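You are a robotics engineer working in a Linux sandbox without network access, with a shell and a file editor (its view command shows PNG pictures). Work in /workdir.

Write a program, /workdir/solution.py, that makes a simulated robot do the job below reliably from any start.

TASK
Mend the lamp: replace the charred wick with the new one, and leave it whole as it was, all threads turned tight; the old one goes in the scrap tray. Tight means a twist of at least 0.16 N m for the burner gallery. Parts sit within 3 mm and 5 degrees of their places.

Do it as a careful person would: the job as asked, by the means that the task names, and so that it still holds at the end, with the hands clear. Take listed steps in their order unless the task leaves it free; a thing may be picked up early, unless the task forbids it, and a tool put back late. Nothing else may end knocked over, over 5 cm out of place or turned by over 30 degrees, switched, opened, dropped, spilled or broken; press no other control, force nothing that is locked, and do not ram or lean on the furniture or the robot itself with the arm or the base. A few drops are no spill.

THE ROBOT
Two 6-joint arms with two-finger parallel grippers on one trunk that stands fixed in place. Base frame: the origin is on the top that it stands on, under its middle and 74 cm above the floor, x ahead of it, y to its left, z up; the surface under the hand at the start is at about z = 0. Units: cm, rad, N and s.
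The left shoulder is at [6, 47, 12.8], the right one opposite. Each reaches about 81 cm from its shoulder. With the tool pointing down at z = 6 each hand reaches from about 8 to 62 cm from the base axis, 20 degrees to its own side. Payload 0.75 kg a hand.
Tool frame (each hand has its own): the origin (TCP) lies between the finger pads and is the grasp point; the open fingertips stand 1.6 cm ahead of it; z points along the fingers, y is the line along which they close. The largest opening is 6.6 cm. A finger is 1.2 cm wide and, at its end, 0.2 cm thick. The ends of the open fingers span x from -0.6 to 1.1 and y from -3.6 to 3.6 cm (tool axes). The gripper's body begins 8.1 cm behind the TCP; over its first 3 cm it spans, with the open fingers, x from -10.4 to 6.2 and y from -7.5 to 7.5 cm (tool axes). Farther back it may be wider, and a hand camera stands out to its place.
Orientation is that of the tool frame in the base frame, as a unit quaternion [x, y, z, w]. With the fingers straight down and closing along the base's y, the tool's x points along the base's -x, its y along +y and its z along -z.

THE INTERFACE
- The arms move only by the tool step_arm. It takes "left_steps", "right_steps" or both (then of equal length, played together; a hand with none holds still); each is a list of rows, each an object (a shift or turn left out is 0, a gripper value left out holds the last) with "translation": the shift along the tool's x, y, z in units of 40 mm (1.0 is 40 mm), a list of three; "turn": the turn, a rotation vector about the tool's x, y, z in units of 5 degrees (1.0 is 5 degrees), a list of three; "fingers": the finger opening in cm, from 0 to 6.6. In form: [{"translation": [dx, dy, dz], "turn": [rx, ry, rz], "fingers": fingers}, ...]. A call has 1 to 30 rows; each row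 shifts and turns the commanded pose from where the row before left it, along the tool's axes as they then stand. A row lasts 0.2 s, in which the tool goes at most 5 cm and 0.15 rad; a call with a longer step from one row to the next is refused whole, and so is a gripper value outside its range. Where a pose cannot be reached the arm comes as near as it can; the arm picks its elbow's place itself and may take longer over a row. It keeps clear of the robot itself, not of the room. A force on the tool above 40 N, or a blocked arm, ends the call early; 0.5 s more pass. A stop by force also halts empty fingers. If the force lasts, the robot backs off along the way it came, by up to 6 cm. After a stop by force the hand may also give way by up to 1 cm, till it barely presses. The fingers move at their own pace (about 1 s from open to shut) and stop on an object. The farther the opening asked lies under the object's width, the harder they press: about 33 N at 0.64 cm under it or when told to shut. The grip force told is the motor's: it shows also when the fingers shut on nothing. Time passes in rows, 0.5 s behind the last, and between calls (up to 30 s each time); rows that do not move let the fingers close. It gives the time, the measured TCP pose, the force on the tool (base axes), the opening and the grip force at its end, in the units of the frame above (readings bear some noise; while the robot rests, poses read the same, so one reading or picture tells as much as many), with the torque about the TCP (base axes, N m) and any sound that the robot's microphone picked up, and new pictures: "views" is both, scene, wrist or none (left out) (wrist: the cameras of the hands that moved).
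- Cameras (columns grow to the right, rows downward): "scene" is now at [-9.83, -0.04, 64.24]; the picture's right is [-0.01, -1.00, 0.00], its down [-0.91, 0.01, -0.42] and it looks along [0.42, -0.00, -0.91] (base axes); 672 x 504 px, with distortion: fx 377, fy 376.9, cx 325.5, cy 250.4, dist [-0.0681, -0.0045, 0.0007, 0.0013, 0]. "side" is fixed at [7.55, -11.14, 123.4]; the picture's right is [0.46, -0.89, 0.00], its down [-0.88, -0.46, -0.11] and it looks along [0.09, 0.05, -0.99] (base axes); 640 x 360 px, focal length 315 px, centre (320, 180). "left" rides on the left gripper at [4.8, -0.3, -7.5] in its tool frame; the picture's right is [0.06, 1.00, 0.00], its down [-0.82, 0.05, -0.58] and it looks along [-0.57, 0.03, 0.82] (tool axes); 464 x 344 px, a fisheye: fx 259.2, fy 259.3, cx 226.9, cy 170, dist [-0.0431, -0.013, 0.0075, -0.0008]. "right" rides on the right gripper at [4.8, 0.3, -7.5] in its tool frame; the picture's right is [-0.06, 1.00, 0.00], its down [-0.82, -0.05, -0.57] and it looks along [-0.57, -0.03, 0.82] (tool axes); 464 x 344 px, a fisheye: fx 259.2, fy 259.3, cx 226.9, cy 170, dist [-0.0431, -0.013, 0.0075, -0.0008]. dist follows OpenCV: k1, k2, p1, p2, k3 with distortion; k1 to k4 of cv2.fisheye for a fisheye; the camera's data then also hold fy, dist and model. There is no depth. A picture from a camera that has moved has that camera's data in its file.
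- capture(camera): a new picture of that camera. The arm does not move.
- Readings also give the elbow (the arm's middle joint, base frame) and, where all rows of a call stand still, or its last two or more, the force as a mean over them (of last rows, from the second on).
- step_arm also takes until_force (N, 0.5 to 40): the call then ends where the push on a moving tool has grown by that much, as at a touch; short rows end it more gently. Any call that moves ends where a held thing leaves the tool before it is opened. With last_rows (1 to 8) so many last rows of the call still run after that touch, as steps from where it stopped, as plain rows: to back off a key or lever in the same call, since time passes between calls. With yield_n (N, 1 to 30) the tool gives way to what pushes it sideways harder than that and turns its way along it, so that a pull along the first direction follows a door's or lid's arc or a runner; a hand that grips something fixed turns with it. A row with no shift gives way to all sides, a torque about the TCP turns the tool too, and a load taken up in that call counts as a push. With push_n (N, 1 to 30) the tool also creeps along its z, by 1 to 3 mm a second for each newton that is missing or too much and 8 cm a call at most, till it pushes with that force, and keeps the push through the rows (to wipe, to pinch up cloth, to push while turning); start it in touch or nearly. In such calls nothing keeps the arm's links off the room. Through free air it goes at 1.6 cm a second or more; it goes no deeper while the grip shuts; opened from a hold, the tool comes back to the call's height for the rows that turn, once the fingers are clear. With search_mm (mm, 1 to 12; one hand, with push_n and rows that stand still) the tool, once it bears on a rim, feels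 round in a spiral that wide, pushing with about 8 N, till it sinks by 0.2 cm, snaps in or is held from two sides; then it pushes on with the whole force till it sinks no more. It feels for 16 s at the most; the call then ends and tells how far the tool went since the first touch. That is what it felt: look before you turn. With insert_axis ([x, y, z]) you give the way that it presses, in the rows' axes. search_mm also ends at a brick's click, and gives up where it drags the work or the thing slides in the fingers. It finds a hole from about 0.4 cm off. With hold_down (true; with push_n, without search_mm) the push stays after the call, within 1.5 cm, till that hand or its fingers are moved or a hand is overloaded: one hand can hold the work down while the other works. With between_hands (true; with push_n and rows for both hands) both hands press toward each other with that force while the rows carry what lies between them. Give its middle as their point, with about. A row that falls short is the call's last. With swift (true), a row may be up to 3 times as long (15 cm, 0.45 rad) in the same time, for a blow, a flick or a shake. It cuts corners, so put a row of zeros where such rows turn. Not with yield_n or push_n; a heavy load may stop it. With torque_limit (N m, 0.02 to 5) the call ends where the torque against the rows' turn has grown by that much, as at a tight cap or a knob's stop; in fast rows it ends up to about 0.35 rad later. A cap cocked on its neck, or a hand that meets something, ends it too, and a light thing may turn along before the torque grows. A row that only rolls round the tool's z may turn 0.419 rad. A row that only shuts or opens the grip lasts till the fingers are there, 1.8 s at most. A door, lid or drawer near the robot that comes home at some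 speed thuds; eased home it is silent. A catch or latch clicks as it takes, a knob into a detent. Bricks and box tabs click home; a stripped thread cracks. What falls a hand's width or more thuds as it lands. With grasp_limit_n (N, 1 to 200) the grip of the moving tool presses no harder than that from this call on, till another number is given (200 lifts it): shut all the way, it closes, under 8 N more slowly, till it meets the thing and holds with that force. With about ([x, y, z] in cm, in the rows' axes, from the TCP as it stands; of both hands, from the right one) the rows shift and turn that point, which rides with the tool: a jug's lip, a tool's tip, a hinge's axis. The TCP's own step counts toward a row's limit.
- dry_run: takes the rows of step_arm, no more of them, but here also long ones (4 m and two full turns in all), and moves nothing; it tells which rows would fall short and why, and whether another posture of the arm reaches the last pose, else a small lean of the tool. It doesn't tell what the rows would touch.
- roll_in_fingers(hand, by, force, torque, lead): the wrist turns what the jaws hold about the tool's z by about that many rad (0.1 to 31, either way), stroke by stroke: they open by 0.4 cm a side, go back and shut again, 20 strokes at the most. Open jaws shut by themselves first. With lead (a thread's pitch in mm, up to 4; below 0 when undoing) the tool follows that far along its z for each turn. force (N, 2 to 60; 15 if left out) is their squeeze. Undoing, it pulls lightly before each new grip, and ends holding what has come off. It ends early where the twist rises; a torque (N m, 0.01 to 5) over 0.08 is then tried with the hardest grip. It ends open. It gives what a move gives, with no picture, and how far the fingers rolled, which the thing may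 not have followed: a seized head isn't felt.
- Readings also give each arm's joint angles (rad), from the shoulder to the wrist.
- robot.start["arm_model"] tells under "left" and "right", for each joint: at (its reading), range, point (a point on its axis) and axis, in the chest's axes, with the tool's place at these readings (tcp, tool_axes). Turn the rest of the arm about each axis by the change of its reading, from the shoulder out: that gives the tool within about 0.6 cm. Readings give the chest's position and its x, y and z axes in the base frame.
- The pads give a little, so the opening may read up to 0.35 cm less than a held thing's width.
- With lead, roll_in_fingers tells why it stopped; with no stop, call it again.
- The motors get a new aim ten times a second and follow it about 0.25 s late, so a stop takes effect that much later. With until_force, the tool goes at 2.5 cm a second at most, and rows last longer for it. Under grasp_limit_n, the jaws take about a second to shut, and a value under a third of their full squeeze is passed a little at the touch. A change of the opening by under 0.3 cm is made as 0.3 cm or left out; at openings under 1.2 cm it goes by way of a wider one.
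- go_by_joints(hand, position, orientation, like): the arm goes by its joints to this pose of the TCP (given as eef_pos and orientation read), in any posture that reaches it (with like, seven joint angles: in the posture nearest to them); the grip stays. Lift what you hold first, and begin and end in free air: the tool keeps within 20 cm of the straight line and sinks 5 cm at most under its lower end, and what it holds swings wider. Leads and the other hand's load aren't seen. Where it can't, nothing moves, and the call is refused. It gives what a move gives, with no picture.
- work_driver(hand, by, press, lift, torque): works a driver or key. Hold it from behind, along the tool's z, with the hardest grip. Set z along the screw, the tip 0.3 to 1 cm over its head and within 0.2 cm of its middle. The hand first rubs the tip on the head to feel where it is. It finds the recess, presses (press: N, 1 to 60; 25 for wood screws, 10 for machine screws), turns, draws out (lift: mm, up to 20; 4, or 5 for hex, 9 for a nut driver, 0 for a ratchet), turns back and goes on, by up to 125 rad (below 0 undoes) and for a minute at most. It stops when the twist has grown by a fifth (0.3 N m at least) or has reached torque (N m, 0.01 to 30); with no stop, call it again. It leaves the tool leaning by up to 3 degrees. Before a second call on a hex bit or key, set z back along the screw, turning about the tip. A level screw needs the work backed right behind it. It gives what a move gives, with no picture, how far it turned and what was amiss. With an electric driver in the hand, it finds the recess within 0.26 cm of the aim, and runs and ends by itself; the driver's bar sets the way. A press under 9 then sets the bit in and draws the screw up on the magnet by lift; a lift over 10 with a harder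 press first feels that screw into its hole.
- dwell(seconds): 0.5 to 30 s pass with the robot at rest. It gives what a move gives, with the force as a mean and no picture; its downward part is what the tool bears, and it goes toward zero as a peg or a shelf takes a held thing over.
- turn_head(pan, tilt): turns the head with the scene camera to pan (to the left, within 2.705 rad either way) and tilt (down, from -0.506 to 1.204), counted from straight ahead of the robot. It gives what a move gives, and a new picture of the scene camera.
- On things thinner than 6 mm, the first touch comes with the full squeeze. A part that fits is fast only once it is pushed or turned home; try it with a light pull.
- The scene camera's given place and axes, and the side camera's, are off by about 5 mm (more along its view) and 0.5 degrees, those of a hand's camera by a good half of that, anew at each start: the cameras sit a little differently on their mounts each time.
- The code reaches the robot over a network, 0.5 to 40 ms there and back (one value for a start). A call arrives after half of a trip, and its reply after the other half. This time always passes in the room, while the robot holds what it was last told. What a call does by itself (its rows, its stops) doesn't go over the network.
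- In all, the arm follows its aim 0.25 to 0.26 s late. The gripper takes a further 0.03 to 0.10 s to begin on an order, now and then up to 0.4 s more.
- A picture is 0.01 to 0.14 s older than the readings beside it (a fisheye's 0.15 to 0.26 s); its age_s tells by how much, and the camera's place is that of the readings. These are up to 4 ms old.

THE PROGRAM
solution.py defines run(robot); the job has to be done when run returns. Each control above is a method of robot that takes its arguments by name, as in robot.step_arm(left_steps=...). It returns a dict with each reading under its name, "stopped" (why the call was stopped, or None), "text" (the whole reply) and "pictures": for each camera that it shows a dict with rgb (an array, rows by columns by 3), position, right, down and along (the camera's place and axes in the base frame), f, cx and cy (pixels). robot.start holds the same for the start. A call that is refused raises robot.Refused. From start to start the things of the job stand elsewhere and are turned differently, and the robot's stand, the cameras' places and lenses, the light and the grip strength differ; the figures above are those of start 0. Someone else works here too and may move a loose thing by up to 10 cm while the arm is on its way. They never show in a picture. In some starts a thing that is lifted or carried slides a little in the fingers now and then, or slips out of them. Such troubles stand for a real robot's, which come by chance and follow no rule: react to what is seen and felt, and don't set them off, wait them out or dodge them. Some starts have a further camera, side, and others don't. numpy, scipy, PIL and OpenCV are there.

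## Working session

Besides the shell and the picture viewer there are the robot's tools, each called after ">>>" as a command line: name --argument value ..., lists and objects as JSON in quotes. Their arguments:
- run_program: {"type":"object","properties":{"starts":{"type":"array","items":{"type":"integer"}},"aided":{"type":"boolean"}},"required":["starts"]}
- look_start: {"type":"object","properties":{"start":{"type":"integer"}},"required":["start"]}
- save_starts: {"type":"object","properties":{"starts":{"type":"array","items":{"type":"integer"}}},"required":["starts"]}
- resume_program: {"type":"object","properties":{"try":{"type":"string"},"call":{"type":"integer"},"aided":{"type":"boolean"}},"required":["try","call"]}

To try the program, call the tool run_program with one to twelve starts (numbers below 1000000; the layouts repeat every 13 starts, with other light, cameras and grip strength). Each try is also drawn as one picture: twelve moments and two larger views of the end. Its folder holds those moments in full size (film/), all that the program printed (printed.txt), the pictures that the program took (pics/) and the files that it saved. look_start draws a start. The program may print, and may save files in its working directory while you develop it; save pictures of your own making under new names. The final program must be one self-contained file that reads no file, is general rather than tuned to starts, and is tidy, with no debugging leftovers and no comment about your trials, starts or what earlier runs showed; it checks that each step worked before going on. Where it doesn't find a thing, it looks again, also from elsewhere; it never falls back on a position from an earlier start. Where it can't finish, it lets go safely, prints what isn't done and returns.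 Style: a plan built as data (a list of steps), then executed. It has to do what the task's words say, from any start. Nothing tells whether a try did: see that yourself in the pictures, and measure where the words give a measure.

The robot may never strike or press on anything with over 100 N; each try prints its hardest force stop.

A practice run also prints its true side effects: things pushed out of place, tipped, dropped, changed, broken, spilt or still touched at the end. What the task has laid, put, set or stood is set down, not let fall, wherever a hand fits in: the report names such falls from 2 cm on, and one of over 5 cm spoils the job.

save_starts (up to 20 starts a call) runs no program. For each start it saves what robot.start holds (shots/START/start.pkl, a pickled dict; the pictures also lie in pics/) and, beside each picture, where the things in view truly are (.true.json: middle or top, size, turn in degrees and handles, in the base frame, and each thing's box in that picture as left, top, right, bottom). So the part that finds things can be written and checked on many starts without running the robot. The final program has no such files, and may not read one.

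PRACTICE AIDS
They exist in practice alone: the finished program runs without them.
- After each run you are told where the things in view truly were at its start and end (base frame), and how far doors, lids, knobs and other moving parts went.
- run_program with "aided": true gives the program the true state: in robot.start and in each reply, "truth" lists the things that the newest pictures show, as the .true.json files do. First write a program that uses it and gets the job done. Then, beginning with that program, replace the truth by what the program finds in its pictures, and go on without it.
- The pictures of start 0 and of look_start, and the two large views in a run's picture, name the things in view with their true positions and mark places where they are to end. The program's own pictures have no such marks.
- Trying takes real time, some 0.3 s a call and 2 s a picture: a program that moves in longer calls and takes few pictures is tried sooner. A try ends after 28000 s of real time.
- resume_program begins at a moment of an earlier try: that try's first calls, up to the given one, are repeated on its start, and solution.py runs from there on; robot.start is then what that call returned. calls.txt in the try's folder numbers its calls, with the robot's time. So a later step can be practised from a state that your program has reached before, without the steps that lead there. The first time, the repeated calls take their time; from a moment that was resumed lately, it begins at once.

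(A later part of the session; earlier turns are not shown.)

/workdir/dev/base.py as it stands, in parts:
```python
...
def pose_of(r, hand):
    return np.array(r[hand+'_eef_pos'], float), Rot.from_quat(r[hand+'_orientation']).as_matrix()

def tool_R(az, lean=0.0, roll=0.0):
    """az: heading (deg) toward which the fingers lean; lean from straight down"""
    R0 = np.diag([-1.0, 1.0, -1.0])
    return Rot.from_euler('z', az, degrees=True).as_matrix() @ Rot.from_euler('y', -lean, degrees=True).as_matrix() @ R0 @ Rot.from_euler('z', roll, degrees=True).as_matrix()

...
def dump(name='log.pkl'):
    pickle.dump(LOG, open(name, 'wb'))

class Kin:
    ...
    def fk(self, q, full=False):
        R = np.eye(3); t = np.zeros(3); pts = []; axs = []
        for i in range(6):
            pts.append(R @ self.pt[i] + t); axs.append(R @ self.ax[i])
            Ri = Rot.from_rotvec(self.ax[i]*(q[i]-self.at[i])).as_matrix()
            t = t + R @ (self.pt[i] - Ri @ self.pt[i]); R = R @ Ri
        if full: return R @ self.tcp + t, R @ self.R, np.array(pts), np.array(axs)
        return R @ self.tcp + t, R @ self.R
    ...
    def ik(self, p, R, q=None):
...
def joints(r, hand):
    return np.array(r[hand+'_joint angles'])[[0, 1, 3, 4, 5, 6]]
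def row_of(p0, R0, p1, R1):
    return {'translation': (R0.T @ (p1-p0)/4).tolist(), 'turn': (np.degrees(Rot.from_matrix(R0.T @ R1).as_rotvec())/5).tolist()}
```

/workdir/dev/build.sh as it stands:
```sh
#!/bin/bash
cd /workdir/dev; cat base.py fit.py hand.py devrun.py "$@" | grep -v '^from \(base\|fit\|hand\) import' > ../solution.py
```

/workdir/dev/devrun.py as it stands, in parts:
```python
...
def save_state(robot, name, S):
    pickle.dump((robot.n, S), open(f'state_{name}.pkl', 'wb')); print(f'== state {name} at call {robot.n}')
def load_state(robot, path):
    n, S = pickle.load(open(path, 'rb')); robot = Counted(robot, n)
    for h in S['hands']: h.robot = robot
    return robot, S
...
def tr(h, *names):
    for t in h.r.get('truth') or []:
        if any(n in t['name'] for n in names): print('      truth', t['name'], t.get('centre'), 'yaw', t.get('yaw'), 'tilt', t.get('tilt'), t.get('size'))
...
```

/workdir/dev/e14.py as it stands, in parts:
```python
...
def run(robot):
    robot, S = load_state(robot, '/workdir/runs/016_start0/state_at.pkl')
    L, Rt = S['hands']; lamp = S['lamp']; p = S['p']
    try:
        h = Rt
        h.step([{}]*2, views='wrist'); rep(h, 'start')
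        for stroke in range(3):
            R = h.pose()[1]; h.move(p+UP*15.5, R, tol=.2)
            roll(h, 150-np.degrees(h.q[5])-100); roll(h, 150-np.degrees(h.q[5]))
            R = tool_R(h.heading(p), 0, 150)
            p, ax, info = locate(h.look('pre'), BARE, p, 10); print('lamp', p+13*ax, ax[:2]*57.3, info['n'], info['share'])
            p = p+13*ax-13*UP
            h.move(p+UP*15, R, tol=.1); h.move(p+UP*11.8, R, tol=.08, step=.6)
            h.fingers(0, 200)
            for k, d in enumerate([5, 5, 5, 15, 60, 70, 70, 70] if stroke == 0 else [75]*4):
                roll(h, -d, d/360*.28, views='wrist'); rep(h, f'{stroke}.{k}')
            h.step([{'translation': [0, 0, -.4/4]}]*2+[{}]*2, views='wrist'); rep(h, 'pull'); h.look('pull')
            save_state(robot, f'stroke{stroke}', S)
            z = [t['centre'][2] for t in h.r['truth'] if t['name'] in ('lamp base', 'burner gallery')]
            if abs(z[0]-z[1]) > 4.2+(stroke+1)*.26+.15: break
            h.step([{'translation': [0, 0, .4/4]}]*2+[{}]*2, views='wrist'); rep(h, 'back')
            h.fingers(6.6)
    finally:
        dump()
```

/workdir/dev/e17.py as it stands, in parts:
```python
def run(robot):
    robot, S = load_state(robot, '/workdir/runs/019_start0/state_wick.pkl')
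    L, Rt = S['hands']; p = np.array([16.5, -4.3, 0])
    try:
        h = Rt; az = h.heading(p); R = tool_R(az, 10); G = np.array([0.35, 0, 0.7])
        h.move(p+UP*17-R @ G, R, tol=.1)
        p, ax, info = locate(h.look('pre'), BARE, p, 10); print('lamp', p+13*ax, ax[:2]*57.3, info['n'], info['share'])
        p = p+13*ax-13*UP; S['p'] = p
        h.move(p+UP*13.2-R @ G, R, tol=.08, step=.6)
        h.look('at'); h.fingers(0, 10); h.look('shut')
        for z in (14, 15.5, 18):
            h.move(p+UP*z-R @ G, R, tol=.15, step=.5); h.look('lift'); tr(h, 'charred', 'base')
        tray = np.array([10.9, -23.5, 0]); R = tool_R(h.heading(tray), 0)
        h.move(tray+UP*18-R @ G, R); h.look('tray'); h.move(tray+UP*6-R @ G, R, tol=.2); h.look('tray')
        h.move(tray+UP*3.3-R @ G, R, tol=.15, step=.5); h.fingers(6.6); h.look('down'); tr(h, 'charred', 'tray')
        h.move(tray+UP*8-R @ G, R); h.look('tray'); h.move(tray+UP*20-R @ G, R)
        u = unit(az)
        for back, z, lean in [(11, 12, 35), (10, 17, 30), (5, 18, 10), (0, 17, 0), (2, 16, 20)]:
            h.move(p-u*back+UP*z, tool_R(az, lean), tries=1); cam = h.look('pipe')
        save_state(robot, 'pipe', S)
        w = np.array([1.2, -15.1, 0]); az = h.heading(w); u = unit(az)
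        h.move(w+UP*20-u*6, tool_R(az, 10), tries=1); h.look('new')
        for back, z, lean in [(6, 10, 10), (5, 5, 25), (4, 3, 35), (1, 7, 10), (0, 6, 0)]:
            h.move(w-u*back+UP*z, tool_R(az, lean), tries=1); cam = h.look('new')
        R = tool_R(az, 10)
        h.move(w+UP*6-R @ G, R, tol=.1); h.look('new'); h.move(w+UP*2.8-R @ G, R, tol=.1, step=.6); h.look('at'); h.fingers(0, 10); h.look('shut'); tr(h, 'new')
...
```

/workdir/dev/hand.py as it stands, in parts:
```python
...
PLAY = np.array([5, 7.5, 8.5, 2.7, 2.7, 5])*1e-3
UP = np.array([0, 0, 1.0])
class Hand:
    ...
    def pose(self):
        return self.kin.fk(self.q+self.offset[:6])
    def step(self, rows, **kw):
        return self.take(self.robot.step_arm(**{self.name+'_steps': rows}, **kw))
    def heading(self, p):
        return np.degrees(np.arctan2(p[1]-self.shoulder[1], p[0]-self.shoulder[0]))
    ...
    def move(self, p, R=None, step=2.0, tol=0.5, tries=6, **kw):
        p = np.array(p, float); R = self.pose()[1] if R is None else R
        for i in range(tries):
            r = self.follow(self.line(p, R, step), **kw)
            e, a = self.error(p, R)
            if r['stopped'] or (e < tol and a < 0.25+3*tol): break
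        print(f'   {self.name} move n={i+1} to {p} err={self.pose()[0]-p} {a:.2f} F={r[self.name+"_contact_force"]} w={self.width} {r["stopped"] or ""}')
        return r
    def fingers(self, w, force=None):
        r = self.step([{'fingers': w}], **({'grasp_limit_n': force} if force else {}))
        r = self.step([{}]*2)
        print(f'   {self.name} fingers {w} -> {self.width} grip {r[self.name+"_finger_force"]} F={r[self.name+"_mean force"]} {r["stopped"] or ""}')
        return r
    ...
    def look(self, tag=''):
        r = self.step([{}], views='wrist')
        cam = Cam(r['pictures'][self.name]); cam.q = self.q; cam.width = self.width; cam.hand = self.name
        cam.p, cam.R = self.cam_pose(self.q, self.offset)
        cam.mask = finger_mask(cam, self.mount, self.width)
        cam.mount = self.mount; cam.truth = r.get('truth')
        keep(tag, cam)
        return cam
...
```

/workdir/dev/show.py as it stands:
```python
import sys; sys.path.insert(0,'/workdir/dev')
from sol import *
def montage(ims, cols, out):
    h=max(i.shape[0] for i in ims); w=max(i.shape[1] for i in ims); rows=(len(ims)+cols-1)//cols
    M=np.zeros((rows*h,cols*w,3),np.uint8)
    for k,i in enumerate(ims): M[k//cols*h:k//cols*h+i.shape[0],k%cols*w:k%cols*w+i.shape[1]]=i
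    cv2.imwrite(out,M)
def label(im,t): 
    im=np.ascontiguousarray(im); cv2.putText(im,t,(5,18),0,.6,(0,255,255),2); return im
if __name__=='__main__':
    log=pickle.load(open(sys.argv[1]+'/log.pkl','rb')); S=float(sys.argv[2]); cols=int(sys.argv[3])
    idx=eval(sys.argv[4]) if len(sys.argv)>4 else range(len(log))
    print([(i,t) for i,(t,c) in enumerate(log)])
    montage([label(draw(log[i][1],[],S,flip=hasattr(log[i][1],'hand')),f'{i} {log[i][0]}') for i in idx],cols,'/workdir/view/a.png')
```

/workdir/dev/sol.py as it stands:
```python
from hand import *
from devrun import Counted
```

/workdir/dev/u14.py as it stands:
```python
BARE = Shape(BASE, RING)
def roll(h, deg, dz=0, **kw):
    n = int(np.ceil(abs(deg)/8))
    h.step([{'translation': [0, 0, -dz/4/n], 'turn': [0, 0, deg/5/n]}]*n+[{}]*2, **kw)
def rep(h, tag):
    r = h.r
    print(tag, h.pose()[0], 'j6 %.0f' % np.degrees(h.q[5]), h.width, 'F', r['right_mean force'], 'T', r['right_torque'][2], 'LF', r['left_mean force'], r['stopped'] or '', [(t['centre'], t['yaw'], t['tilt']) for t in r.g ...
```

```bash
cd /workdir; python3 - <<'EOF'
s=open('dev/e17.py').read()
s=s.replace("019_start0/state_wick.pkl","019_start0/state_lifted.pkl").replace("p = np.array([16.5, -4.3, 0])","p = S['p']")
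s=s.replace("""        h = Rt; az = h.heading(p); R = tool_R(az, 10); G = np.array([0.35, 0, 0.7])
""","""        h = Rt
        spot = np.array([-3., -26, 0]); R = tool_R(h.heading(spot), 0)
        h.move(spot+UP*18, R); h.move(spot+UP*4, R, tol=.2); h.look('over'); h.move(spot+UP*2.4, R, tol=.15, step=.5); h.fingers(6.6); h.look('down'); rep(h, 'down')
        h.move(spot+UP*8, R); h.look('gallery'); h.move(spot+UP*20, R)
        az = h.heading(p); R = tool_R(az, 10); G = np.array([0.35, 0, 0.7])
        h.move(p+UP*20-R @ G, R)
""")
s=s.replace("[(11, 12, 35), (10, 17, 30), (5, 18, 10), (0, 17, 0), (2, 16, 20)]","[(13, 13, 35), (10, 18, 30), (5, 18, 10), (0, 17, 0), (2, 17, 20)]")
open('dev/e18.py','w').write(s)
EOF
dev/build.sh u14.py e18.py
```

```text
(no output)
```

>>> resume_program --try "019_start0" --call 484 --aided true

```text
start 0: the program ran to its end; ended at 806 s after 101 calls; force stops 0; side effects: ol font is still touched; ol wick is still touched; picture: runs/021_start0/film.png
truly, at the start (base frame, cm): lamp base middle [17.8, -1.2, 7.0], turned -109.0 degrees; new wick middle [1.2, -15.1, 1.8], turned -102.0 degrees; lamp chimney middle [17.8, -1.2, 17.9], turned -109.0 degrees; lamp shade middle [17.8, -1.2, 17.3], turned -109.0 degrees; flame spreader middle [17.8, -1.2, 13.9], turned -109.0 degrees; scrap top [10.9, -23.5, 0.4], turned -89.0 degrees; leaflet middle [38.3, -39.1, 13.3], turned -102.0 degrees; scrap tray middle [10.9, -23.5, 1.1], turned -89.0 degrees
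truly, at the end (base frame, cm): lamp base middle [17.4, -2.7, 7.0], turned -119.0 degrees; new wick middle [17.4, -2.3, 16.6], turned -125.0 degrees; lamp chimney middle [32.0, 15.7, 6.8], turned -85.0 degrees; lamp shade middle [32.1, 31.9, 4.1], turned -63.0 degrees; burner gallery middle [-2.4, -26.5, 2.0], turned -142.0 degrees; flame spreader middle [35.9, -2.8, 1.7], turned -113.0 degrees; charred wick middle [11.5, -23.6, 2.2], turned -83.0 degrees; scrap top [11.0, -23.2, 0.4], turned -89.0 degrees; wooden holder middle [14.5, 20.0, 0.8], turned -121.0 degrees; scrap tray middle [11.0, -23.2, 1.1], turned -89.0 degrees; leaflet middle [38.3, -39.1, 13.3], turned -102.0 degrees
   truth charred wick [11.5, -23.6, 2.2] yaw -83.0 tilt 0 [3.9, 3.7, 3.6]
      truth scrap tray [11.0, -23.2, 1.1] yaw -89.0 tilt 0 [13.0, 10.0, 2.2]
   right move n=1 to [ 10.97 -23.16   8.7 ] err=[-0.16 -0.27 -0.15] 0.52 F=[-0.9, -0.6, -5.3] w=6.58 
   right move n=1 to [ 10.97 -23.16  20.7 ] err=[ 0.21 -0.08 -0.08] 0.18 F=[-1.0, -0.6, -6.2] w=6.58 
   right move n=1 to [ 13.98 -15.31  13.01] err=[-0.08  0.15  0.05] 0.55 F=[-1.8, 1.0, 4.4] w=6.58 
   right move n=1 to [ 14.72 -12.4   18.01] err=[ 0.03 -0.03 -0.08] 0.53 F=[-0.5, -7.5, -2.6] w=6.58 
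   right move n=1 to [15.94 -7.56 18.01] err=[-0.06 -0.13 -0.07] 0.47 F=[-0.8, -9.7, -4.0] w=6.58 
   right move n=1 to [17.16 -2.71 17.01] err=[-0.31  0.23  0.06] 0.54 F=[-1.1, -13.6, -3.8] w=6.58 
   right move n=1 to [16.67 -4.65 17.01] err=[-0.01 -0.01 -0.18] 0.61 F=[0.8, 11.8, 2.2] w=6.58 
== state pipe at call 546
   right move n=1 to [  2.09 -21.03  20.  ] err=[-0.04 -0.13  0.15] 1.17 F=[0.2, 7.8, 3.5] w=6.58 
   right move n=1 to [  2.09 -21.03  10.  ] err=[-0.03  0.17  0.02] 0.25 F=[-2.2, 0.9, 4.5] w=6.58 
   right move n=1 to [  1.95 -20.04   5.  ] err=[ 0.01 -0.19 -0.13] 0.48 F=[-0.6, 2.3, 3.2] w=6.58 
   right move n=1 to [  1.8  -19.06   3.  ] err=[0.03 0.19 0.19] 0.15 F=[-1.0, 1.1, 4.0] w=6.58 
   right move n=1 to [  1.35 -16.09   7.  ] err=[-0.16 -0.22 -0.08] 0.51 F=[0.9, -7.8, -2.3] w=6.58 
   right move n=1 to [  1.2 -15.1   6. ] err=[0.18 0.07 0.1 ] 0.60 F=[1.0, -8.4, -0.6] w=6.58 
   right move n=6 to [  1.17 -14.88   6.75] err=[-0.11  0.09  0.03] 0.37 F=[-0.9, 2.6, 1.3] w=6.58 
   right move n=2 to [  1.17 -14.88   3.55] err=[ 0.01  0.04 -0.04] 0.28 F=[0.5, 0.2, 3.7] w=6.58 
   right fingers 0 -> 2.98 grip 8.3 F=[0.91, -0.15, 2.48] 
      truth new wick [1.3, -15.1, 1.8] yaw -102.0 tilt 0 [3.9, 3.7, 3.6]
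   right move n=1 to [  1.17 -14.88  19.75] err=[ 0.18 -0.18 -0.13] 0.54 F=[-0.7, -0.7, -6.1] w=2.98 
      truth new wick [1.7, -15.1, 18.1] yaw -103.0 tilt 1 [3.9, 3.7, 3.6]
   right move n=6 to [17.22 -2.49 19.76] err=[-0.12  0.    0.04] 0.30 F=[0.9, 5.3, 3.8] w=2.98 
      truth lamp base [17.4, -2.7, 7.0] yaw -119.0 tilt 0 [16.5, 16.5, 14.0]
      truth new wick [17.3, -2.3, 18.2] yaw -125.0 tilt 0 [3.9, 3.7, 3.6]
   right move n=4 to [17.22 -2.49 18.06] err=[-0.01 -0.02  0.07] 0.32 F=[0.1, -2.3, -5.3] w=2.98 
      truth lamp base [17.4, -2.7, 7.0] yaw -119.0 tilt 0 [16.5, 16.5, 14.0]
      truth new wick [17.4, -2.3, 16.6] yaw -125.0 tilt 0 [3.9, 3.7, 3.6]
== state over at call 585
```

```bash
cd /workdir; cat runs/021_start0/printed.txt | cut -c1-150 | head -40; python3 dev/show.py runs/021_start0 0.8 5
```

```text
   right move n=1 to [ -3. -26.  18.] err=[-0.05  0.06  0.06] 1.34 F=[-0.5, 7.3, 0.8] w=5.47 
   right move n=1 to [ -3. -26.   4.] err=[-0.01  0.07  0.17] 0.18 F=[-1.7, 1.3, 3.7] w=5.47 
   right move n=1 to [ -3.  -26.    2.4] err=[-0.09  0.04  0.07] 0.24 F=[-0.6, 0.5, 10.1] w=5.47 
   right fingers 6.6 -> 6.58 grip 0.1 F=[-0.47, -0.43, 2.71] 
down [ -3.08 -26.02   2.25] j6 1 6.58 F [-0.48, -0.25, 2.37] T 0.0 LF [-0.48, 0.54, 5.03]  [([17.4, -2.7, 7.0], -118.0, 0), ([-2.4, -26.5, 2.0], -142.
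   right move n=1 to [ -3. -26.   8.] err=[ 0.08 -0.07 -0.11] 0.47 F=[1.8, -0.4, -5.9] w=6.58 
   right move n=1 to [ -3. -26.  20.] err=[ 0.02  0.04 -0.02] 0.68 F=[-0.8, -2.3, -4.7] w=6.58 
   right move n=2 to [17.28 -2.41 20.75] err=[ 0.07  0.04 -0.04] 0.17 F=[-3.2, -8.1, -5.1] w=6.58 
   right move n=2 to [17.28 -2.41 17.75] err=[ 0.07 -0.03 -0.02] 0.50 F=[1.1, 8.1, 1.8] w=6.58 
lamp [17.16 -2.71 13.01] [-0.07  0.56] 157 0.9751552795031055
   right move n=6 to [17.22 -2.49 13.96] err=[ 0.05 -0.04  0.03] 0.27 F=[-0.8, -1.5, 0.8] w=6.58 
   right fingers 0 -> 2.98 grip 8.0 F=[0.1, -1.18, 0.66] 
   right move n=4 to [17.22 -2.49 14.76] err=[ 0.05 -0.02  0.01] 0.41 F=[0.3, -6.1, -7.1] w=2.98 
      truth lamp base [17.4, -2.7, 7.0] yaw -118.0 tilt 0 [16.5, 16.5, 14.0]
      truth charred wick [17.4, -2.6, 13.0] yaw -86.0 tilt 0 [3.9, 3.7, 3.6]
   right move n=2 to [17.22 -2.49 16.26] err=[ 0.   -0.06 -0.03] 0.45 F=[1.9, -1.9, -6.8] w=2.98 
      truth lamp base [17.4, -2.7, 7.0] yaw -118.0 tilt 0 [16.5, 16.5, 14.0]
      truth charred wick [17.3, -2.6, 14.5] yaw -86.0 tilt 0 [3.9, 3.7, 3.6]
   right move n=5 to [17.22 -2.49 18.76] err=[ 0.    0.01 -0.03] 0.15 F=[2.6, 8.4, -0.6] w=2.98 
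      truth lamp base [17.4, -2.7, 7.0] yaw -119.0 tilt 0 [16.5, 16.5, 14.0]
      truth charred wick [17.3, -2.5, 17.0] yaw -87.0 tilt 0 [3.9, 3.7, 3.6]
   right move n=1 to [ 10.97 -23.16  18.7 ] err=[ 0.04 -0.13  0.25] 1.32 F=[2.9, 5.3, 2.3] w=2.98 
   right move n=2 to [ 10.97 -23.16   6.7 ] err=[-0.04 -0.09 -0.01] 0.30 F=[0.1, 7.5, -0.6] w=2.98 
   right move n=2 to [ 10.97 -23.16   4.  ] err=[ 0.06  0.04 -0.1 ] 0.18 F=[0.2, -9.2, 4.9] w=2.98 
   right fingers 6.6 -> 6.58 grip 0.1 F=[0.13, -5.37, 0.25] 
      truth charred wick [11.5, -23.6, 2.2] yaw -83.0 tilt 0 [3.9, 3.7, 3.6]
      truth scrap tray [11.0, -23.2, 1.1] yaw -89.0 tilt 0 [13.0, 10.0, 2.2]
   right move n=1 to [ 10.97 -23.16   8.7 ] err=[-0.16 -0.27 -0.15] 0.52 F=[-0.9, -0.6, -5.3] w=6.58 
   right move n=1 to [ 10.97 -23.16  20.7 ] err=[ 0.21 -0.08 -0.08] 0.18 F=[-1.0, -0.6, -6.2] w=6.58 
   right move n=1 to [ 13.98 -15.31  13.01] err=[-0.08  0.15  0.05] 0.55 F=[-1.8, 1.0, 4.4] w=6.58 
   right move n=1 to [ 14.72 -12.4   18.01] err=[ 0.03 -0.03 -0.08] 0.53 F=[-0.5, -7.5, -2.6] w=6.58 
   right move n=1 to [15.94 -7.56 18.01] err=[-0.06 -0.13 -0.07] 0.47 F=[-0.8, -9.7, -4.0] w=6.58 
   right move n=1 to [17.16 -2.71 17.01] err=[-0.31  0.23  0.06] 0.54 F=[-1.1, -13.6, -3.8] w=6.58 
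   right move n=1 to [16.67 -4.65 17.01] err=[-0.01 -0.01 -0.18] 0.61 F=[0.8, 11.8, 2.2] w=6.58 
== state pipe at call 546
   right move n=1 to [  2.09 -21.03  20.  ] err=[-0.04 -0.13  0.15] 1.17 F=[0.2, 7.8, 3.5] w=6.58 
   right move n=1 to [  2.09 -21.03  10.  ] err=[-0.03  0.17  0.02] 0.25 F=[-2.2, 0.9, 4.5] w=6.58 
   right move n=1 to [  1.95 -20.04   5.  ] err=[ 0.01 -0.19 -0.13] 0.48 F=[-0.6, 2.3, 3.2] w=6.58 
   right move n=1 to [  1.8  -19.06   3.  ] err=[0.03 0.19 0.19] 0.15 F=[-1.0, 1.1, 4.0] w=6.58 
   right move n=1 to [  1.35 -16.09   7.  ] err=[-0.16 -0.22 -0.08] 0.51 F=[0.9, -7.8, -2.3] w=6.58 
[(0, 'over'), (1, 'down'), (2, 'gallery'), (3, 'pre'), (4, 'at'), (5, 'shut'), (6, 'lift'), (7, 'lift'), (8, 'lift'), (9, 'tray'), (10, 'tray'), (11, 'down'), (12, 'tray'), (13, 'pipe'), (14, 'pipe'), (15, 'pipe'), (16, 'pipe'), (17, 'pipe'), (18, 'new'), (19, 'new'), (20, 'new'), (21, 'new'), (22, 'new'), (23, 'new'), (24, 'new'), (25, 'at'), (26, 'shut'), (27, 'held'), (28, 'held'), (29, 'held')]
```

View /workdir/view/a.png

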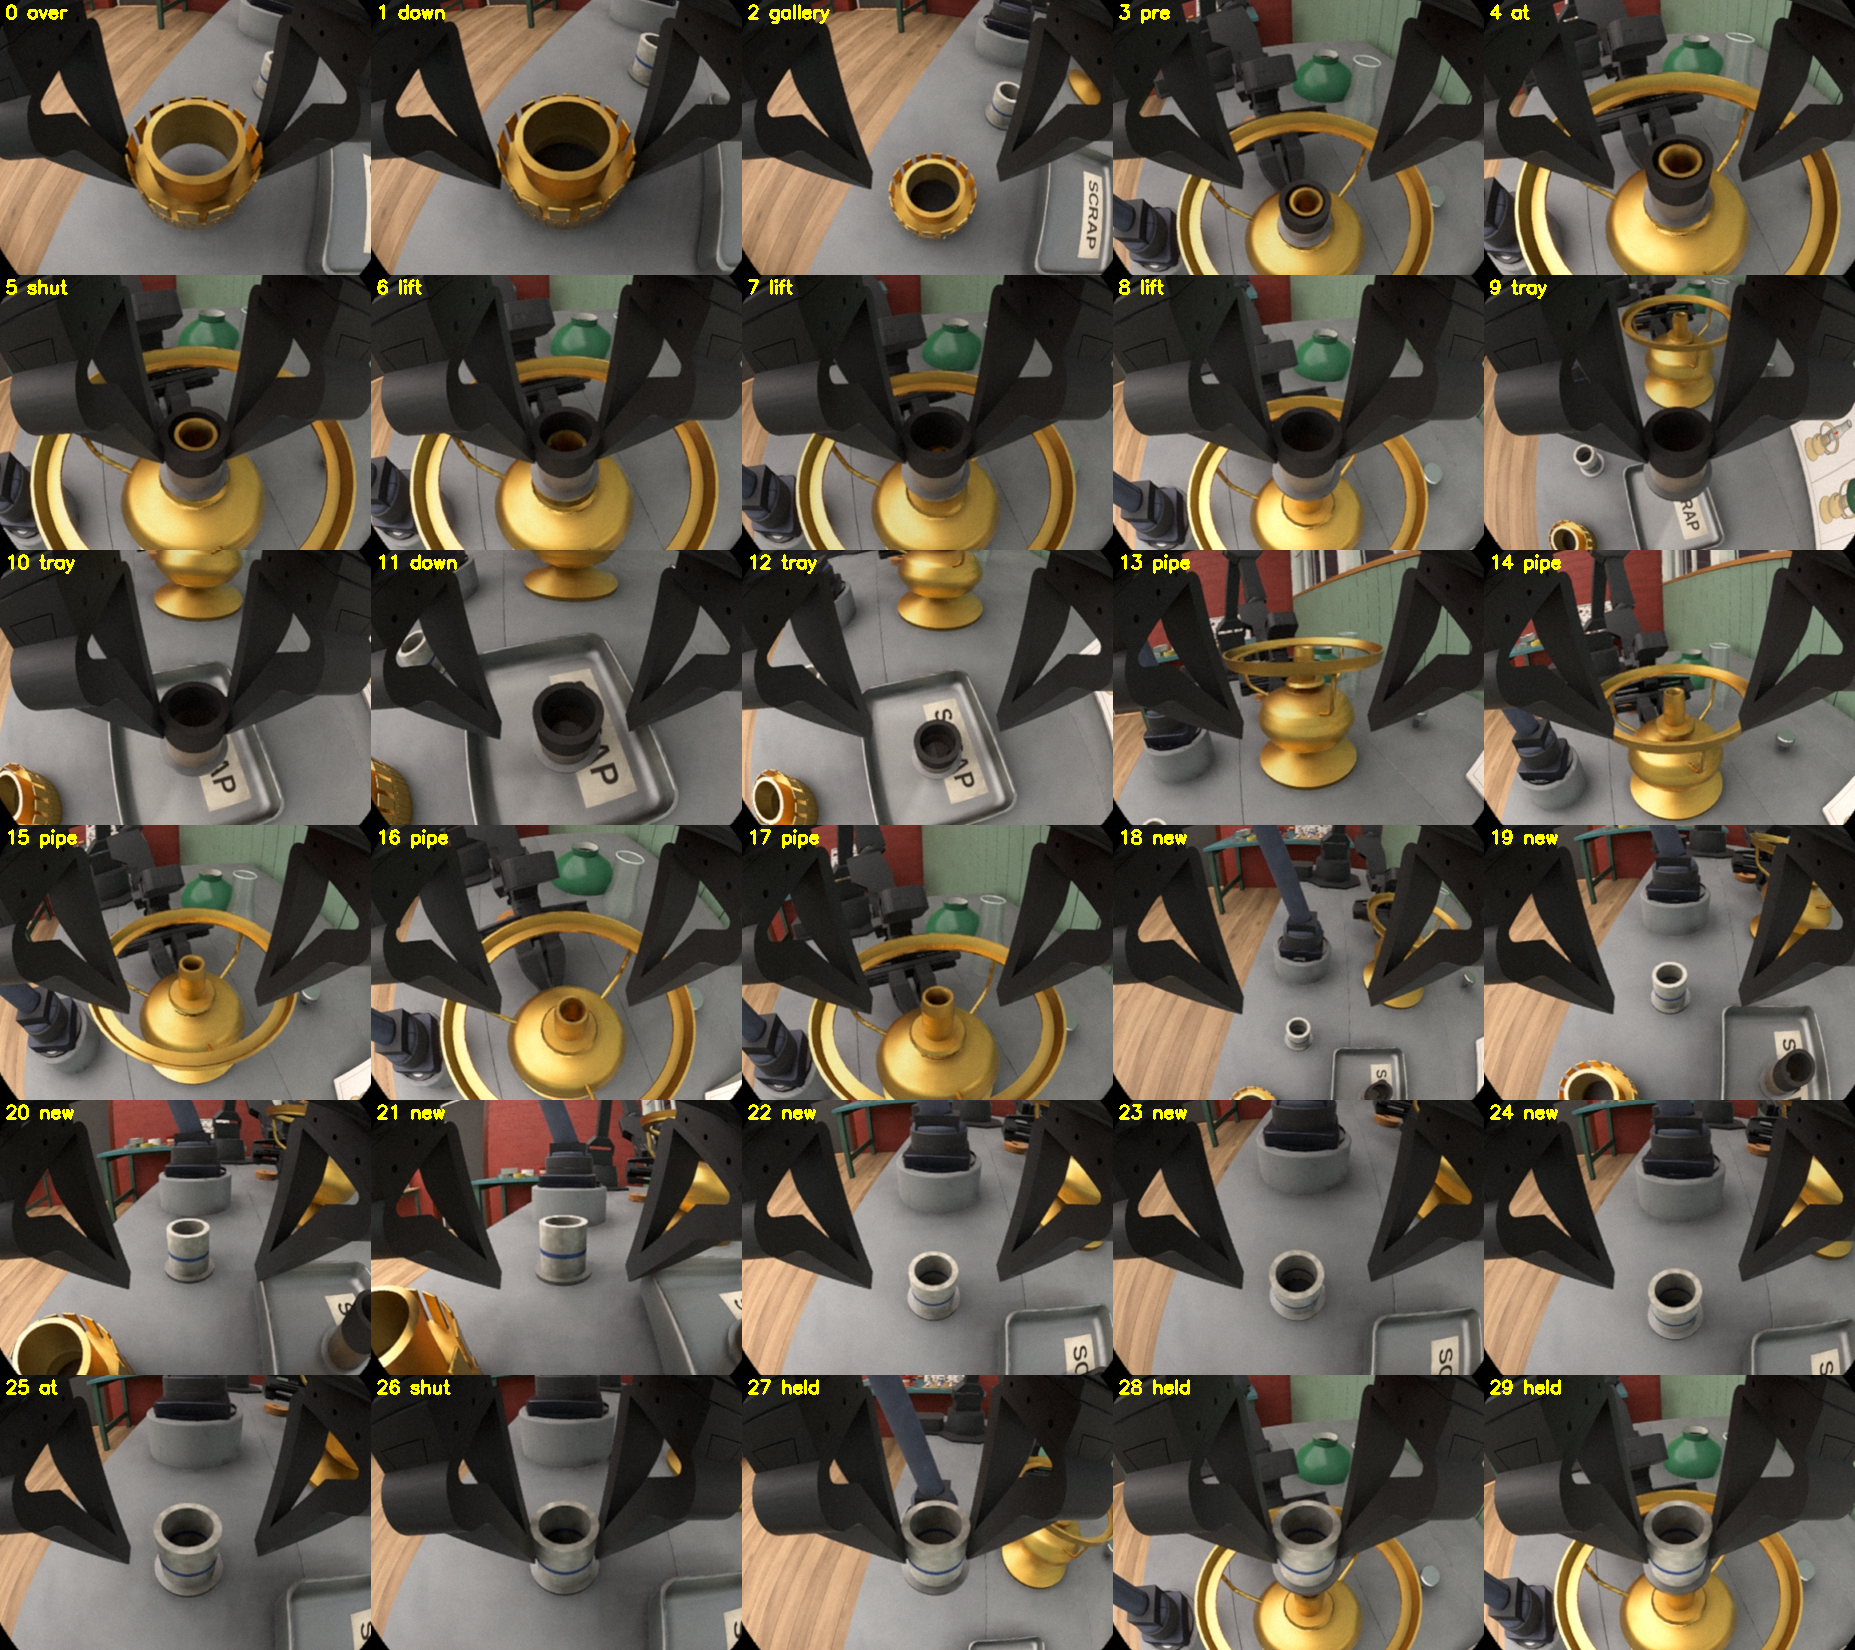

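```bash
cd /workdir; cat >> dev/u14.py <<'EOF'
def T(h, name):
    for t in h.r['truth']:
        if t['name'] == name: return np.array(t['centre'])
def creep(h, d, n, *names):
    p0, R0 = h.pose()
    for k in range(n):
        h.step([{'translation': (R0.T @ np.array(d)/4).tolist()}, {}, {}], views='wrist')
        print(k, h.pose()[0], h.r[h.name+'_mean force'], h.width, h.r['stopped'] or '', [(t['centre'], t['yaw'], t['tilt']) for t in h.r['truth'] if any(n in t['name'] for n in names)])
def servo(h, name, z, off=(0, 0), R=None, n=3):
    R = h.pose()[1] if R is None else R
    for k in range(n):
        h.look('servo'); d = np.r_[T(h, 'lamp base')[:2]+off, z]-T(h, name); print('servo', d)
        if np.abs(d).max() < .12: break
        h.move(h.pose()[0]+d, R, tol=.08, step=.6)
EOF
cat > dev/e19.py <<'EOF'
def run(robot):
    robot, S = load_state(robot, '/workdir/runs/021_start0/state_over.pkl')
    L, Rt = S['hands']; p = S['p']
    try:
        h = Rt; R = h.pose()[1]
        servo(h, 'new wick', 16.0)
        creep(h, [0, 0, -.3], 15, 'new wick', 'base')
        h.look('in'); h.fingers(6.6); h.look('released'); tr(h, 'new wick', 'base')
        h.move(h.pose()[0]+UP*4, R); h.look('wick'); h.move(h.pose()[0]+UP*3, R)
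        spot = np.array([-3.05, -26, 0]); R = tool_R(h.heading(spot), 0)
        h.move(spot+UP*20, R); h.move(spot+UP*6, R, tol=.1); h.look('gallery'); h.move(spot+UP*2.5, R, tol=.1, step=.6); h.look('at'); h.fingers(0, 200); h.look('shut')
        h.move(spot+UP*18, R); R = tool_R(h.heading(p), 0); h.move(p+UP*18, R, tol=.1)
        servo(h, 'burner gallery', 16.4)
        save_state(robot, 'over', S)
        creep(h, [0, 0, -.3], 17, 'gallery', 'base')
        save_state(robot, 'on', S)
        for k in range(5):
            roll(h, 30, -30/360*.2, views='wrist'); rep(h, f'{k*30+30}')
        h.fingers(6.6); h.look('x'); rep(h, 'open')
    finally:
        dump()
EOF
dev/build.sh u14.py e19.py
```

```text
(no output)
```

>>> resume_program --try "021_start0" --call 585 --aided true

```text
start 0: the program ran to its end; ended at 906 s after 85 calls; force stops 0; side effects: ol font is still touched; ol gallery is still touched; picture: runs/022_start0/film.png
truly, at the start (base frame, cm): lamp base middle [17.8, -1.2, 7.0], turned -109.0 degrees; new wick middle [1.2, -15.1, 1.8], turned -102.0 degrees; lamp chimney middle [17.8, -1.2, 17.9], turned -109.0 degrees; lamp shade middle [17.8, -1.2, 17.3], turned -109.0 degrees; flame spreader middle [17.8, -1.2, 13.9], turned -109.0 degrees; scrap top [10.9, -23.5, 0.4], turned -89.0 degrees; leaflet middle [38.3, -39.1, 13.3], turned -102.0 degrees; scrap tray middle [10.9, -23.5, 1.1], turned -89.0 degrees
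truly, at the end (base frame, cm): lamp base middle [17.4, -2.7, 7.0], turned -119.0 degrees; new wick middle [17.5, -2.6, 12.2], turned 129.0 degrees; lamp chimney middle [32.0, 15.7, 6.8], turned -85.0 degrees; lamp shade middle [32.1, 31.9, 4.1], turned -63.0 degrees; burner gallery middle [17.6, -3.2, 13.8], turned 24.0 degrees; flame spreader middle [35.9, -2.8, 1.7], turned -113.0 degrees; charred wick middle [11.4, -23.7, 2.2], turned -85.0 degrees; scrap top [11.0, -23.3, 0.4], turned -89.0 degrees; wooden holder middle [14.5, 20.0, 0.8], turned -121.0 degrees; scrap tray middle [11.0, -23.3, 1.1], turned -89.0 degrees; leaflet middle [38.3, -39.1, 13.3], turned -102.0 degrees
.3], 179.0, 1)]
4 [17.5  -2.35 16.44] [1.48, 8.26, 2.39] 5.49  [([17.4, -2.7, 7.0], -119.0, 0), ([17.6, -2.3, 15.9], 179.0, 2)]
5 [17.5  -2.35 16.2 ] [1.32, 7.46, 2.7] 5.49  [([17.4, -2.7, 7.0], -119.0, 0), ([17.6, -2.3, 15.7], 179.0, 2)]
6 [17.49 -2.4  16.02] [1.24, 7.39, 2.38] 5.49  [([17.4, -2.7, 7.0], -119.0, 0), ([17.6, -2.3, 15.5], 179.0, 2)]
7 [17.5  -2.34 15.88] [0.58, 5.47, 2.7] 5.49  [([17.4, -2.7, 7.0], -119.0, 0), ([17.6, -2.3, 15.3], 179.0, 2)]
8 [17.55 -2.35 15.7 ] [0.21, 5.04, 2.72] 5.49  [([17.4, -2.7, 7.0], -119.0, 0), ([17.6, -2.3, 15.2], 179.0, 2)]
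9 [17.55 -2.32 15.46] [0.16, 4.18, 2.94] 5.49  [([17.4, -2.7, 7.0], -119.0, 0), ([17.7, -2.3, 14.9], 179.0, 2)]
10 [17.57 -2.26 15.27] [-0.6, -0.2, 2.36] 5.49  [([17.4, -2.7, 7.0], -119.0, 0), ([17.7, -2.2, 14.7], 179.0, 2)]
11 [17.78 -2.17 15.03] [-0.43, 1.12, 4.87] 5.49  [([17.4, -2.7, 7.0], -119.0, 0), ([17.8, -2.1, 14.5], 179.0, 2)]
12 [17.79 -2.16 14.97] [0.24, 3.62, 10.49] 5.49  [([17.4, -2.7, 7.0], -119.0, 0), ([17.8, -2.1, 14.5], 179.0, 1)]
13 [17.75 -2.15 14.97] [-0.07, 3.88, 13.73] 5.49  [([17.4, -2.7, 7.0], -119.0, 0), ([17.9, -2.1, 14.4], 179.0, 0)]
14 [17.75 -2.14 14.94] [-0.03, 3.66, 14.99] 5.49  [([17.4, -2.7, 7.0], -119.0, 0), ([17.9, -2.1, 14.4], 179.0, 0)]
15 [17.71 -2.15 14.92] [-0.32, 1.98, 16.79] 5.49  [([17.4, -2.7, 7.0], -119.0, 0), ([17.9, -2.1, 14.4], 179.0, 0)]
16 [17.81 -2.14 14.91] [-0.99, -1.85, 18.52] 5.49  [([17.4, -2.7, 7.0], -119.0, 0), ([17.9, -2.0, 14.4], 179.0, 0)]
== state on at call 662
30 [17.98 -2.12 14.77] j6 31 5.49 F [-1.16, -6.11, 14.81] T 0.15 LF [-0.53, 0.93, 5.57]  [([17.4, -2.7, 7.0], -119.0, 0), ([18.1, -2.0, 14.3], 150.0, 5)]
60 [18.11 -2.44 14.49] j6 61 5.47 F [-1.03, -7.28, 14.94] T 0.22 LF [-0.45, 1.16, 5.85]  [([17.4, -2.7, 7.0], -119.0, 0), ([18.3, -2.4, 14.1], 120.0, 15)]
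90 [18.16 -2.77 14.39] j6 90 5.47 F [-0.2, -7.52, 17.59] T 0.29 LF [-0.57, 2.54, 6.74]  [([17.4, -2.6, 7.0], -119.0, 0), ([18.3, -2.8, 14.0], 90.0, 24)]
120 [17.84 -2.71 14.39] j6 120 5.47 F [-2.42, -13.93, 13.77] T 0.35 LF [-0.4, 2.59, 6.74]  [([17.4, -2.5, 7.2], -119.0, 1), ([18.1, -2.9, 14.1], 60.0, 32)]
150 [17.68 -2.7  14.21] j6 151 5.44 F [-4.76, -18.03, 12.34] T 0.27 LF [-0.91, 2.6, 5.94]  [([17.4, -2.5, 7.1], -119.0, 1), ([17.8, -3.0, 14.1], 29.0, 34)]
   right fingers 6.6 -> 6.6 grip 0.1 F=[-1.23, -4.17, 1.54] 
open [17.8  -2.13 13.35] j6 151 6.6 F [-0.97, -4.19, 1.22] T 0.1 LF [-1.07, 2.2, 5.48]  [([17.4, -2.7, 7.0], -119.0, 0), ([17.6, -3.2, 13.8], 24.0, 32)]
```

```bash
cd /workdir; cat runs/022_start0/printed.txt | cut -c1-190 | head -52
```

```text
servo [ 0.  -0.4 -0.5]
   right move n=6 to [17.3  -2.93 17.66] err=[-0.17 -0.18 -0.07] 0.67 F=[-0.9, 4.3, 3.9] w=2.98 
servo [0.1 0.2 0. ]
   right move n=4 to [17.23 -2.92 17.59] err=[ 0.    0.02 -0.04] 0.27 F=[-0.7, -6.9, -1.7] w=2.98 
servo [0.  0.  0.1]
0 [17.27 -2.73 17.49] [-0.36, -2.7, 1.73] 2.98  [([17.4, -2.7, 7.0], -119.0, 0), ([17.4, -2.5, 15.9], -125.0, 1)]
1 [17.31 -2.6  17.52] [0.69, 2.03, 4.0] 2.98  [([17.4, -2.7, 7.0], -119.0, 0), ([17.5, -2.4, 15.9], -125.0, 1)]
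2 [17.31 -2.58 17.22] [0.69, 1.91, 6.06] 2.98  [([17.4, -2.7, 7.0], -119.0, 0), ([17.5, -2.3, 15.6], -125.0, 1)]
3 [17.33 -2.51 17.03] [1.3, 3.72, 7.97] 2.97  [([17.4, -2.7, 7.0], -119.0, 0), ([17.5, -2.3, 15.5], -126.0, 3)]
4 [17.35 -2.57 16.44] [0.05, 1.8, 3.8] 2.97  [([17.4, -2.7, 7.0], -119.0, 0), ([17.5, -2.4, 14.9], -126.0, 6)]
5 [17.34 -2.6  16.23] [0.12, -0.4, 5.47] 2.97  [([17.4, -2.7, 7.0], -119.0, 0), ([17.5, -2.4, 14.6], -126.0, 6)]
6 [17.35 -2.59 15.94] [0.44, 0.31, 5.09] 2.97  [([17.4, -2.7, 7.0], -119.0, 0), ([17.5, -2.4, 14.4], -126.0, 7)]
7 [17.35 -2.58 15.69] [0.19, 0.84, 4.75] 2.97  [([17.4, -2.7, 7.0], -119.0, 0), ([17.5, -2.4, 14.1], -127.0, 9)]
8 [17.36 -2.53 15.46] [-0.55, -1.06, 6.34] 2.97  [([17.4, -2.7, 7.0], -119.0, 0), ([17.5, -2.4, 13.9], -127.0, 12)]
9 [17.36 -2.52 15.38] [-0.53, 0.32, 12.47] 2.97  [([17.4, -2.7, 7.0], -119.0, 0), ([17.5, -2.4, 13.9], -127.0, 12)]
10 [17.36 -2.51 15.36] [-1.02, -2.78, 13.37] 2.97  [([17.4, -2.7, 7.0], -119.0, 0), ([17.5, -2.4, 13.8], -127.0, 12)]
11 [17.36 -2.52 15.3 ] [-0.82, -2.86, 16.19] 2.97  [([17.4, -2.7, 7.0], -119.0, 0), ([17.5, -2.4, 13.8], -127.0, 12)]
12 [17.4  -2.35 15.01] [-1.17, -4.99, 14.18] 2.97  [([17.4, -2.7, 7.0], -119.0, 0), ([17.5, -2.4, 13.7], -127.0, 11)]
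13 [17.41 -2.31 14.97] [-0.94, -3.77, 17.74] 2.97  [([17.4, -2.7, 7.0], -119.0, 0), ([17.5, -2.4, 13.7], -127.0, 11)]
14 [17.41 -2.19 14.7 ] [-1.09, -3.41, 15.5] 2.97  [([17.4, -2.7, 7.0], -119.0, 0), ([17.5, -2.4, 13.7], -127.0, 11)]
   right fingers 6.6 -> 6.57 grip 0.0 F=[0.24, 0.96, 3.69] 
      truth lamp base [17.4, -2.7, 7.0] yaw -119.0 tilt 0 [16.5, 16.5, 14.0]
      truth new wick [17.4, -2.7, 12.2] yaw -124.0 tilt 0 [3.9, 3.7, 3.6]
   right move n=2 to [17.53 -2.22 17.54] err=[0.05 0.02 0.24] 0.26 F=[-2.4, -10.1, -4.2] w=6.57 
   right move n=1 to [17.58 -2.2  20.78] err=[ 0.03  0.11 -0.04] 0.18 F=[-2.2, -3.1, -5.3] w=6.57 
   right move n=1 to [ -3.05 -26.    20.  ] err=[ 0.43 -0.1  -0.12] 1.03 F=[-1.8, 6.3, 3.5] w=6.57 
   right move n=1 to [ -3.05 -26.     6.  ] err=[-0.01 -0.06 -0.03] 0.45 F=[-0.9, 1.9, 4.1] w=6.57 
   right move n=1 to [ -3.05 -26.     2.5 ] err=[-0.02 -0.03  0.06] 0.22 F=[-1.6, 0.3, 3.0] w=6.57 
   right fingers 0 -> 5.49 grip 33.1 F=[-3.13, 3.61, 5.21] 
   right move n=1 to [ -3.05 -26.    18.  ] err=[ 0.04 -0.06 -0.07] 0.13 F=[0.6, -1.0, -6.9] w=5.49 
   right move n=3 to [17.16 -2.71 18.01] err=[ 0.03  0.05 -0.03] 0.46 F=[2.2, 11.7, 1.0] w=5.49 
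servo [ 0.1  0.  -1. ]
   right move n=6 to [17.28 -2.7  16.97] err=[ 0.04  0.17 -0.02] 0.29 F=[-0.2, 0.5, 3.3] w=5.49 
servo [ 0.  -0.2  0. ]
   right move n=3 to [17.32 -2.73 16.95] err=[-0.02 -0.05 -0.03] 0.28 F=[-0.3, 0.6, -6.2] w=5.49 
servo [0. 0. 0.]
== state over at call 645
0 [17.43 -2.63 17.03] [0.99, 4.29, -2.96] 5.49  [([17.4, -2.7, 7.0], -119.0, 0), ([17.5, -2.6, 16.5], 179.0, 0)]
1 [17.48 -2.42 17.03] [2.31, 11.67, 1.93] 5.49  [([17.4, -2.7, 7.0], -119.0, 0), ([17.5, -2.4, 16.5], 179.0, 1)]
2 [17.48 -2.41 16.82] [1.76, 10.8, 2.33] 5.49  [([17.4, -2.7, 7.0], -119.0, 0), ([17.5, -2.4, 16.3], 179.0, 1)]
3 [17.49 -2.38 16.77] [1.18, 7.62, 2.03] 5.49  [([17.4, -2.7, 7.0], -119.0, 0), ([17.6, -2.3, 16.3], 179.0, 1)]
4 [17.5  -2.35 16.44] [1.48, 8.26, 2.39] 5.49  [([17.4, -2.7, 7.0], -119.0, 0), ([17.6, -2.3, 15.9], 179.0, 2)]
5 [17.5  -2.35 16.2 ] [1.32, 7.46, 2.7] 5.49  [([17.4, -2.7, 7.0], -119.0, 0), ([17.6, -2.3, 15.7], 179.0, 2)]
6 [17.49 -2.4  16.02] [1.24, 7.39, 2.38] 5.49  [([17.4, -2.7, 7.0], -119.0, 0), ([17.6, -2.3, 15.5], 179.0, 2)]
7 [17.5  -2.34 15.88] [0.58, 5.47, 2.7] 5.49  [([17.4, -2.7, 7.0], -119.0, 0), ([17.6, -2.3, 15.3], 179.0, 2)]
8 [17.55 -2.35 15.7 ] [0.21, 5.04, 2.72] 5.49  [([17.4, -2.7, 7.0], -119.0, 0), ([17.6, -2.3, 15.2], 179.0, 2)]
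9 [17.55 -2.32 15.46] [0.16, 4.18, 2.94] 5.49  [([17.4, -2.7, 7.0], -119.0, 0), ([17.7, -2.3, 14.9], 179.0, 2)]
10 [17.57 -2.26 15.27] [-0.6, -0.2, 2.36] 5.49  [([17.4, -2.7, 7.0], -119.0, 0), ([17.7, -2.2, 14.7], 179.0, 2)]
11 [17.78 -2.17 15.03] [-0.43, 1.12, 4.87] 5.49  [([17.4, -2.7, 7.0], -119.0, 0), ([17.8, -2.1, 14.5], 179.0, 2)]
12 [17.79 -2.16 14.97] [0.24, 3.62, 10.49] 5.49  [([17.4, -2.7, 7.0], -119.0, 0), ([17.8, -2.1, 14.5], 179.0, 1)]
13 [17.75 -2.15 14.97] [-0.07, 3.88, 13.73] 5.49  [([17.4, -2.7, 7.0], -119.0, 0), ([17.9, -2.1, 14.4], 179.0, 0)]
14 [17.75 -2.14 14.94] [-0.03, 3.66, 14.99] 5.49  [([17.4, -2.7, 7.0], -119.0, 0), ([17.9, -2.1, 14.4], 179.0, 0)]
```

```bash
cd /workdir; cat > dev/e20.py <<'EOF'
def run(robot):
    h = 'right'; kin = Kin(robot.start, h); D = []
    C = list(pose_of(robot.start, h)); st = dict(qc=joints(robot.start, h))
    def send(poses, tag, hold=0):
        rows = []
        for p, R in poses:
            rows.append(row_of(*C, p, R)); C[:] = p, R
            st['qc'] = kin.ik(p, R, st['qc'])[0]
        r = robot.step_arm(right_steps=rows+[{}]*hold)
        D.append(dict(tag=tag, t=r['t'], qc=st['qc'].copy(), q=joints(r, h), C=list(C), P=pose_of(r, h), F=r['right_contact_force'], T=r['right_torque']))
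    def go(p, R, tag, n):
        p0, R0 = C; rv = Rot.from_matrix(R0.T @ R).as_rotvec()
        send([(p0+(p-p0)*k/n, R0 @ Rot.from_rotvec(rv*k/n).as_matrix()) for k in range(1, n+1)], tag)
    try:
        p = np.array([24., -14, 28]); R = tool_R(61, 0)
        go(p, R, 'go', 20); go(p-UP*6+[-4, -4, 0], R, 'go', 10)
        for k in range(4): send([], 'rest', 2)
        for d in (-.3, .3, -.1):
            for k in range(15): go(C[0]+UP*d, R, f'z{d}', 1)
        for k in range(3): send([], 'rest', 5)
        for j in range(3):
            for d in (.002, -.002):
                for k in range(12 if d > 0 else 16):
                    q = st['qc'].copy(); q[j] += d; send([kin.fk(q)], f'j{j}{d:+}')
        rng = np.random.default_rng(0)
        for k in range(16):
            q = kin.ik(C[0]+rng.uniform(-.3, .3, 3), R, st['qc'])[0]
            A = np.linspace(1.6, .5, 12 if k < 8 else 6)
            send([kin.fk(q+PLAY*a*(-1)**i) for i, a in enumerate(A) for _ in range(1 if k < 8 else 2)]+[kin.fk(q)], 'dither%d' % (k//8))
    finally:
        pickle.dump(D, open('D.pkl', 'wb')); pickle.dump(kin, open('kin.pkl', 'wb'))
EOF
dev/build.sh u14.py e20.py
```

```text
(no output)
```

>>> run_program --starts '[0]'

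```text
start 0: the program ran to its end; ended at 162 s after 154 calls; force stops 0; side effects: none; picture: runs/023_start0/film.png
truly, at the start (base frame, cm): lamp base middle [17.8, -1.2, 7.0], turned -109.0 degrees; new wick middle [1.2, -15.1, 1.8], turned -102.0 degrees; lamp chimney middle [17.8, -1.2, 17.9], turned -109.0 degrees; lamp shade middle [17.8, -1.2, 17.3], turned -109.0 degrees; flame spreader middle [17.8, -1.2, 13.9], turned -109.0 degrees; scrap top [10.9, -23.5, 0.4], turned -89.0 degrees; leaflet middle [38.3, -39.1, 13.3], turned -102.0 degrees; scrap tray middle [10.9, -23.5, 1.1], turned -89.0 degrees
truly, at the end (base frame, cm): lamp base middle [17.8, -1.2, 7.0], turned -109.0 degrees; new wick middle [1.2, -15.1, 1.8], turned -102.0 degrees; lamp chimney middle [17.8, -1.2, 17.9], turned -109.0 degrees; lamp shade middle [17.8, -1.2, 17.3], turned -109.0 degrees; flame spreader middle [17.8, -1.2, 13.9], turned -109.0 degrees; scrap top [10.9, -23.5, 0.4], turned -89.0 degrees; scrap tray middle [10.9, -23.5, 1.1], turned -89.0 degrees; leaflet middle [38.3, -39.1, 13.3], turned -102.0 degrees; wooden holder middle [14.5, 20.0, 0.8], turned -121.0 degrees
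```

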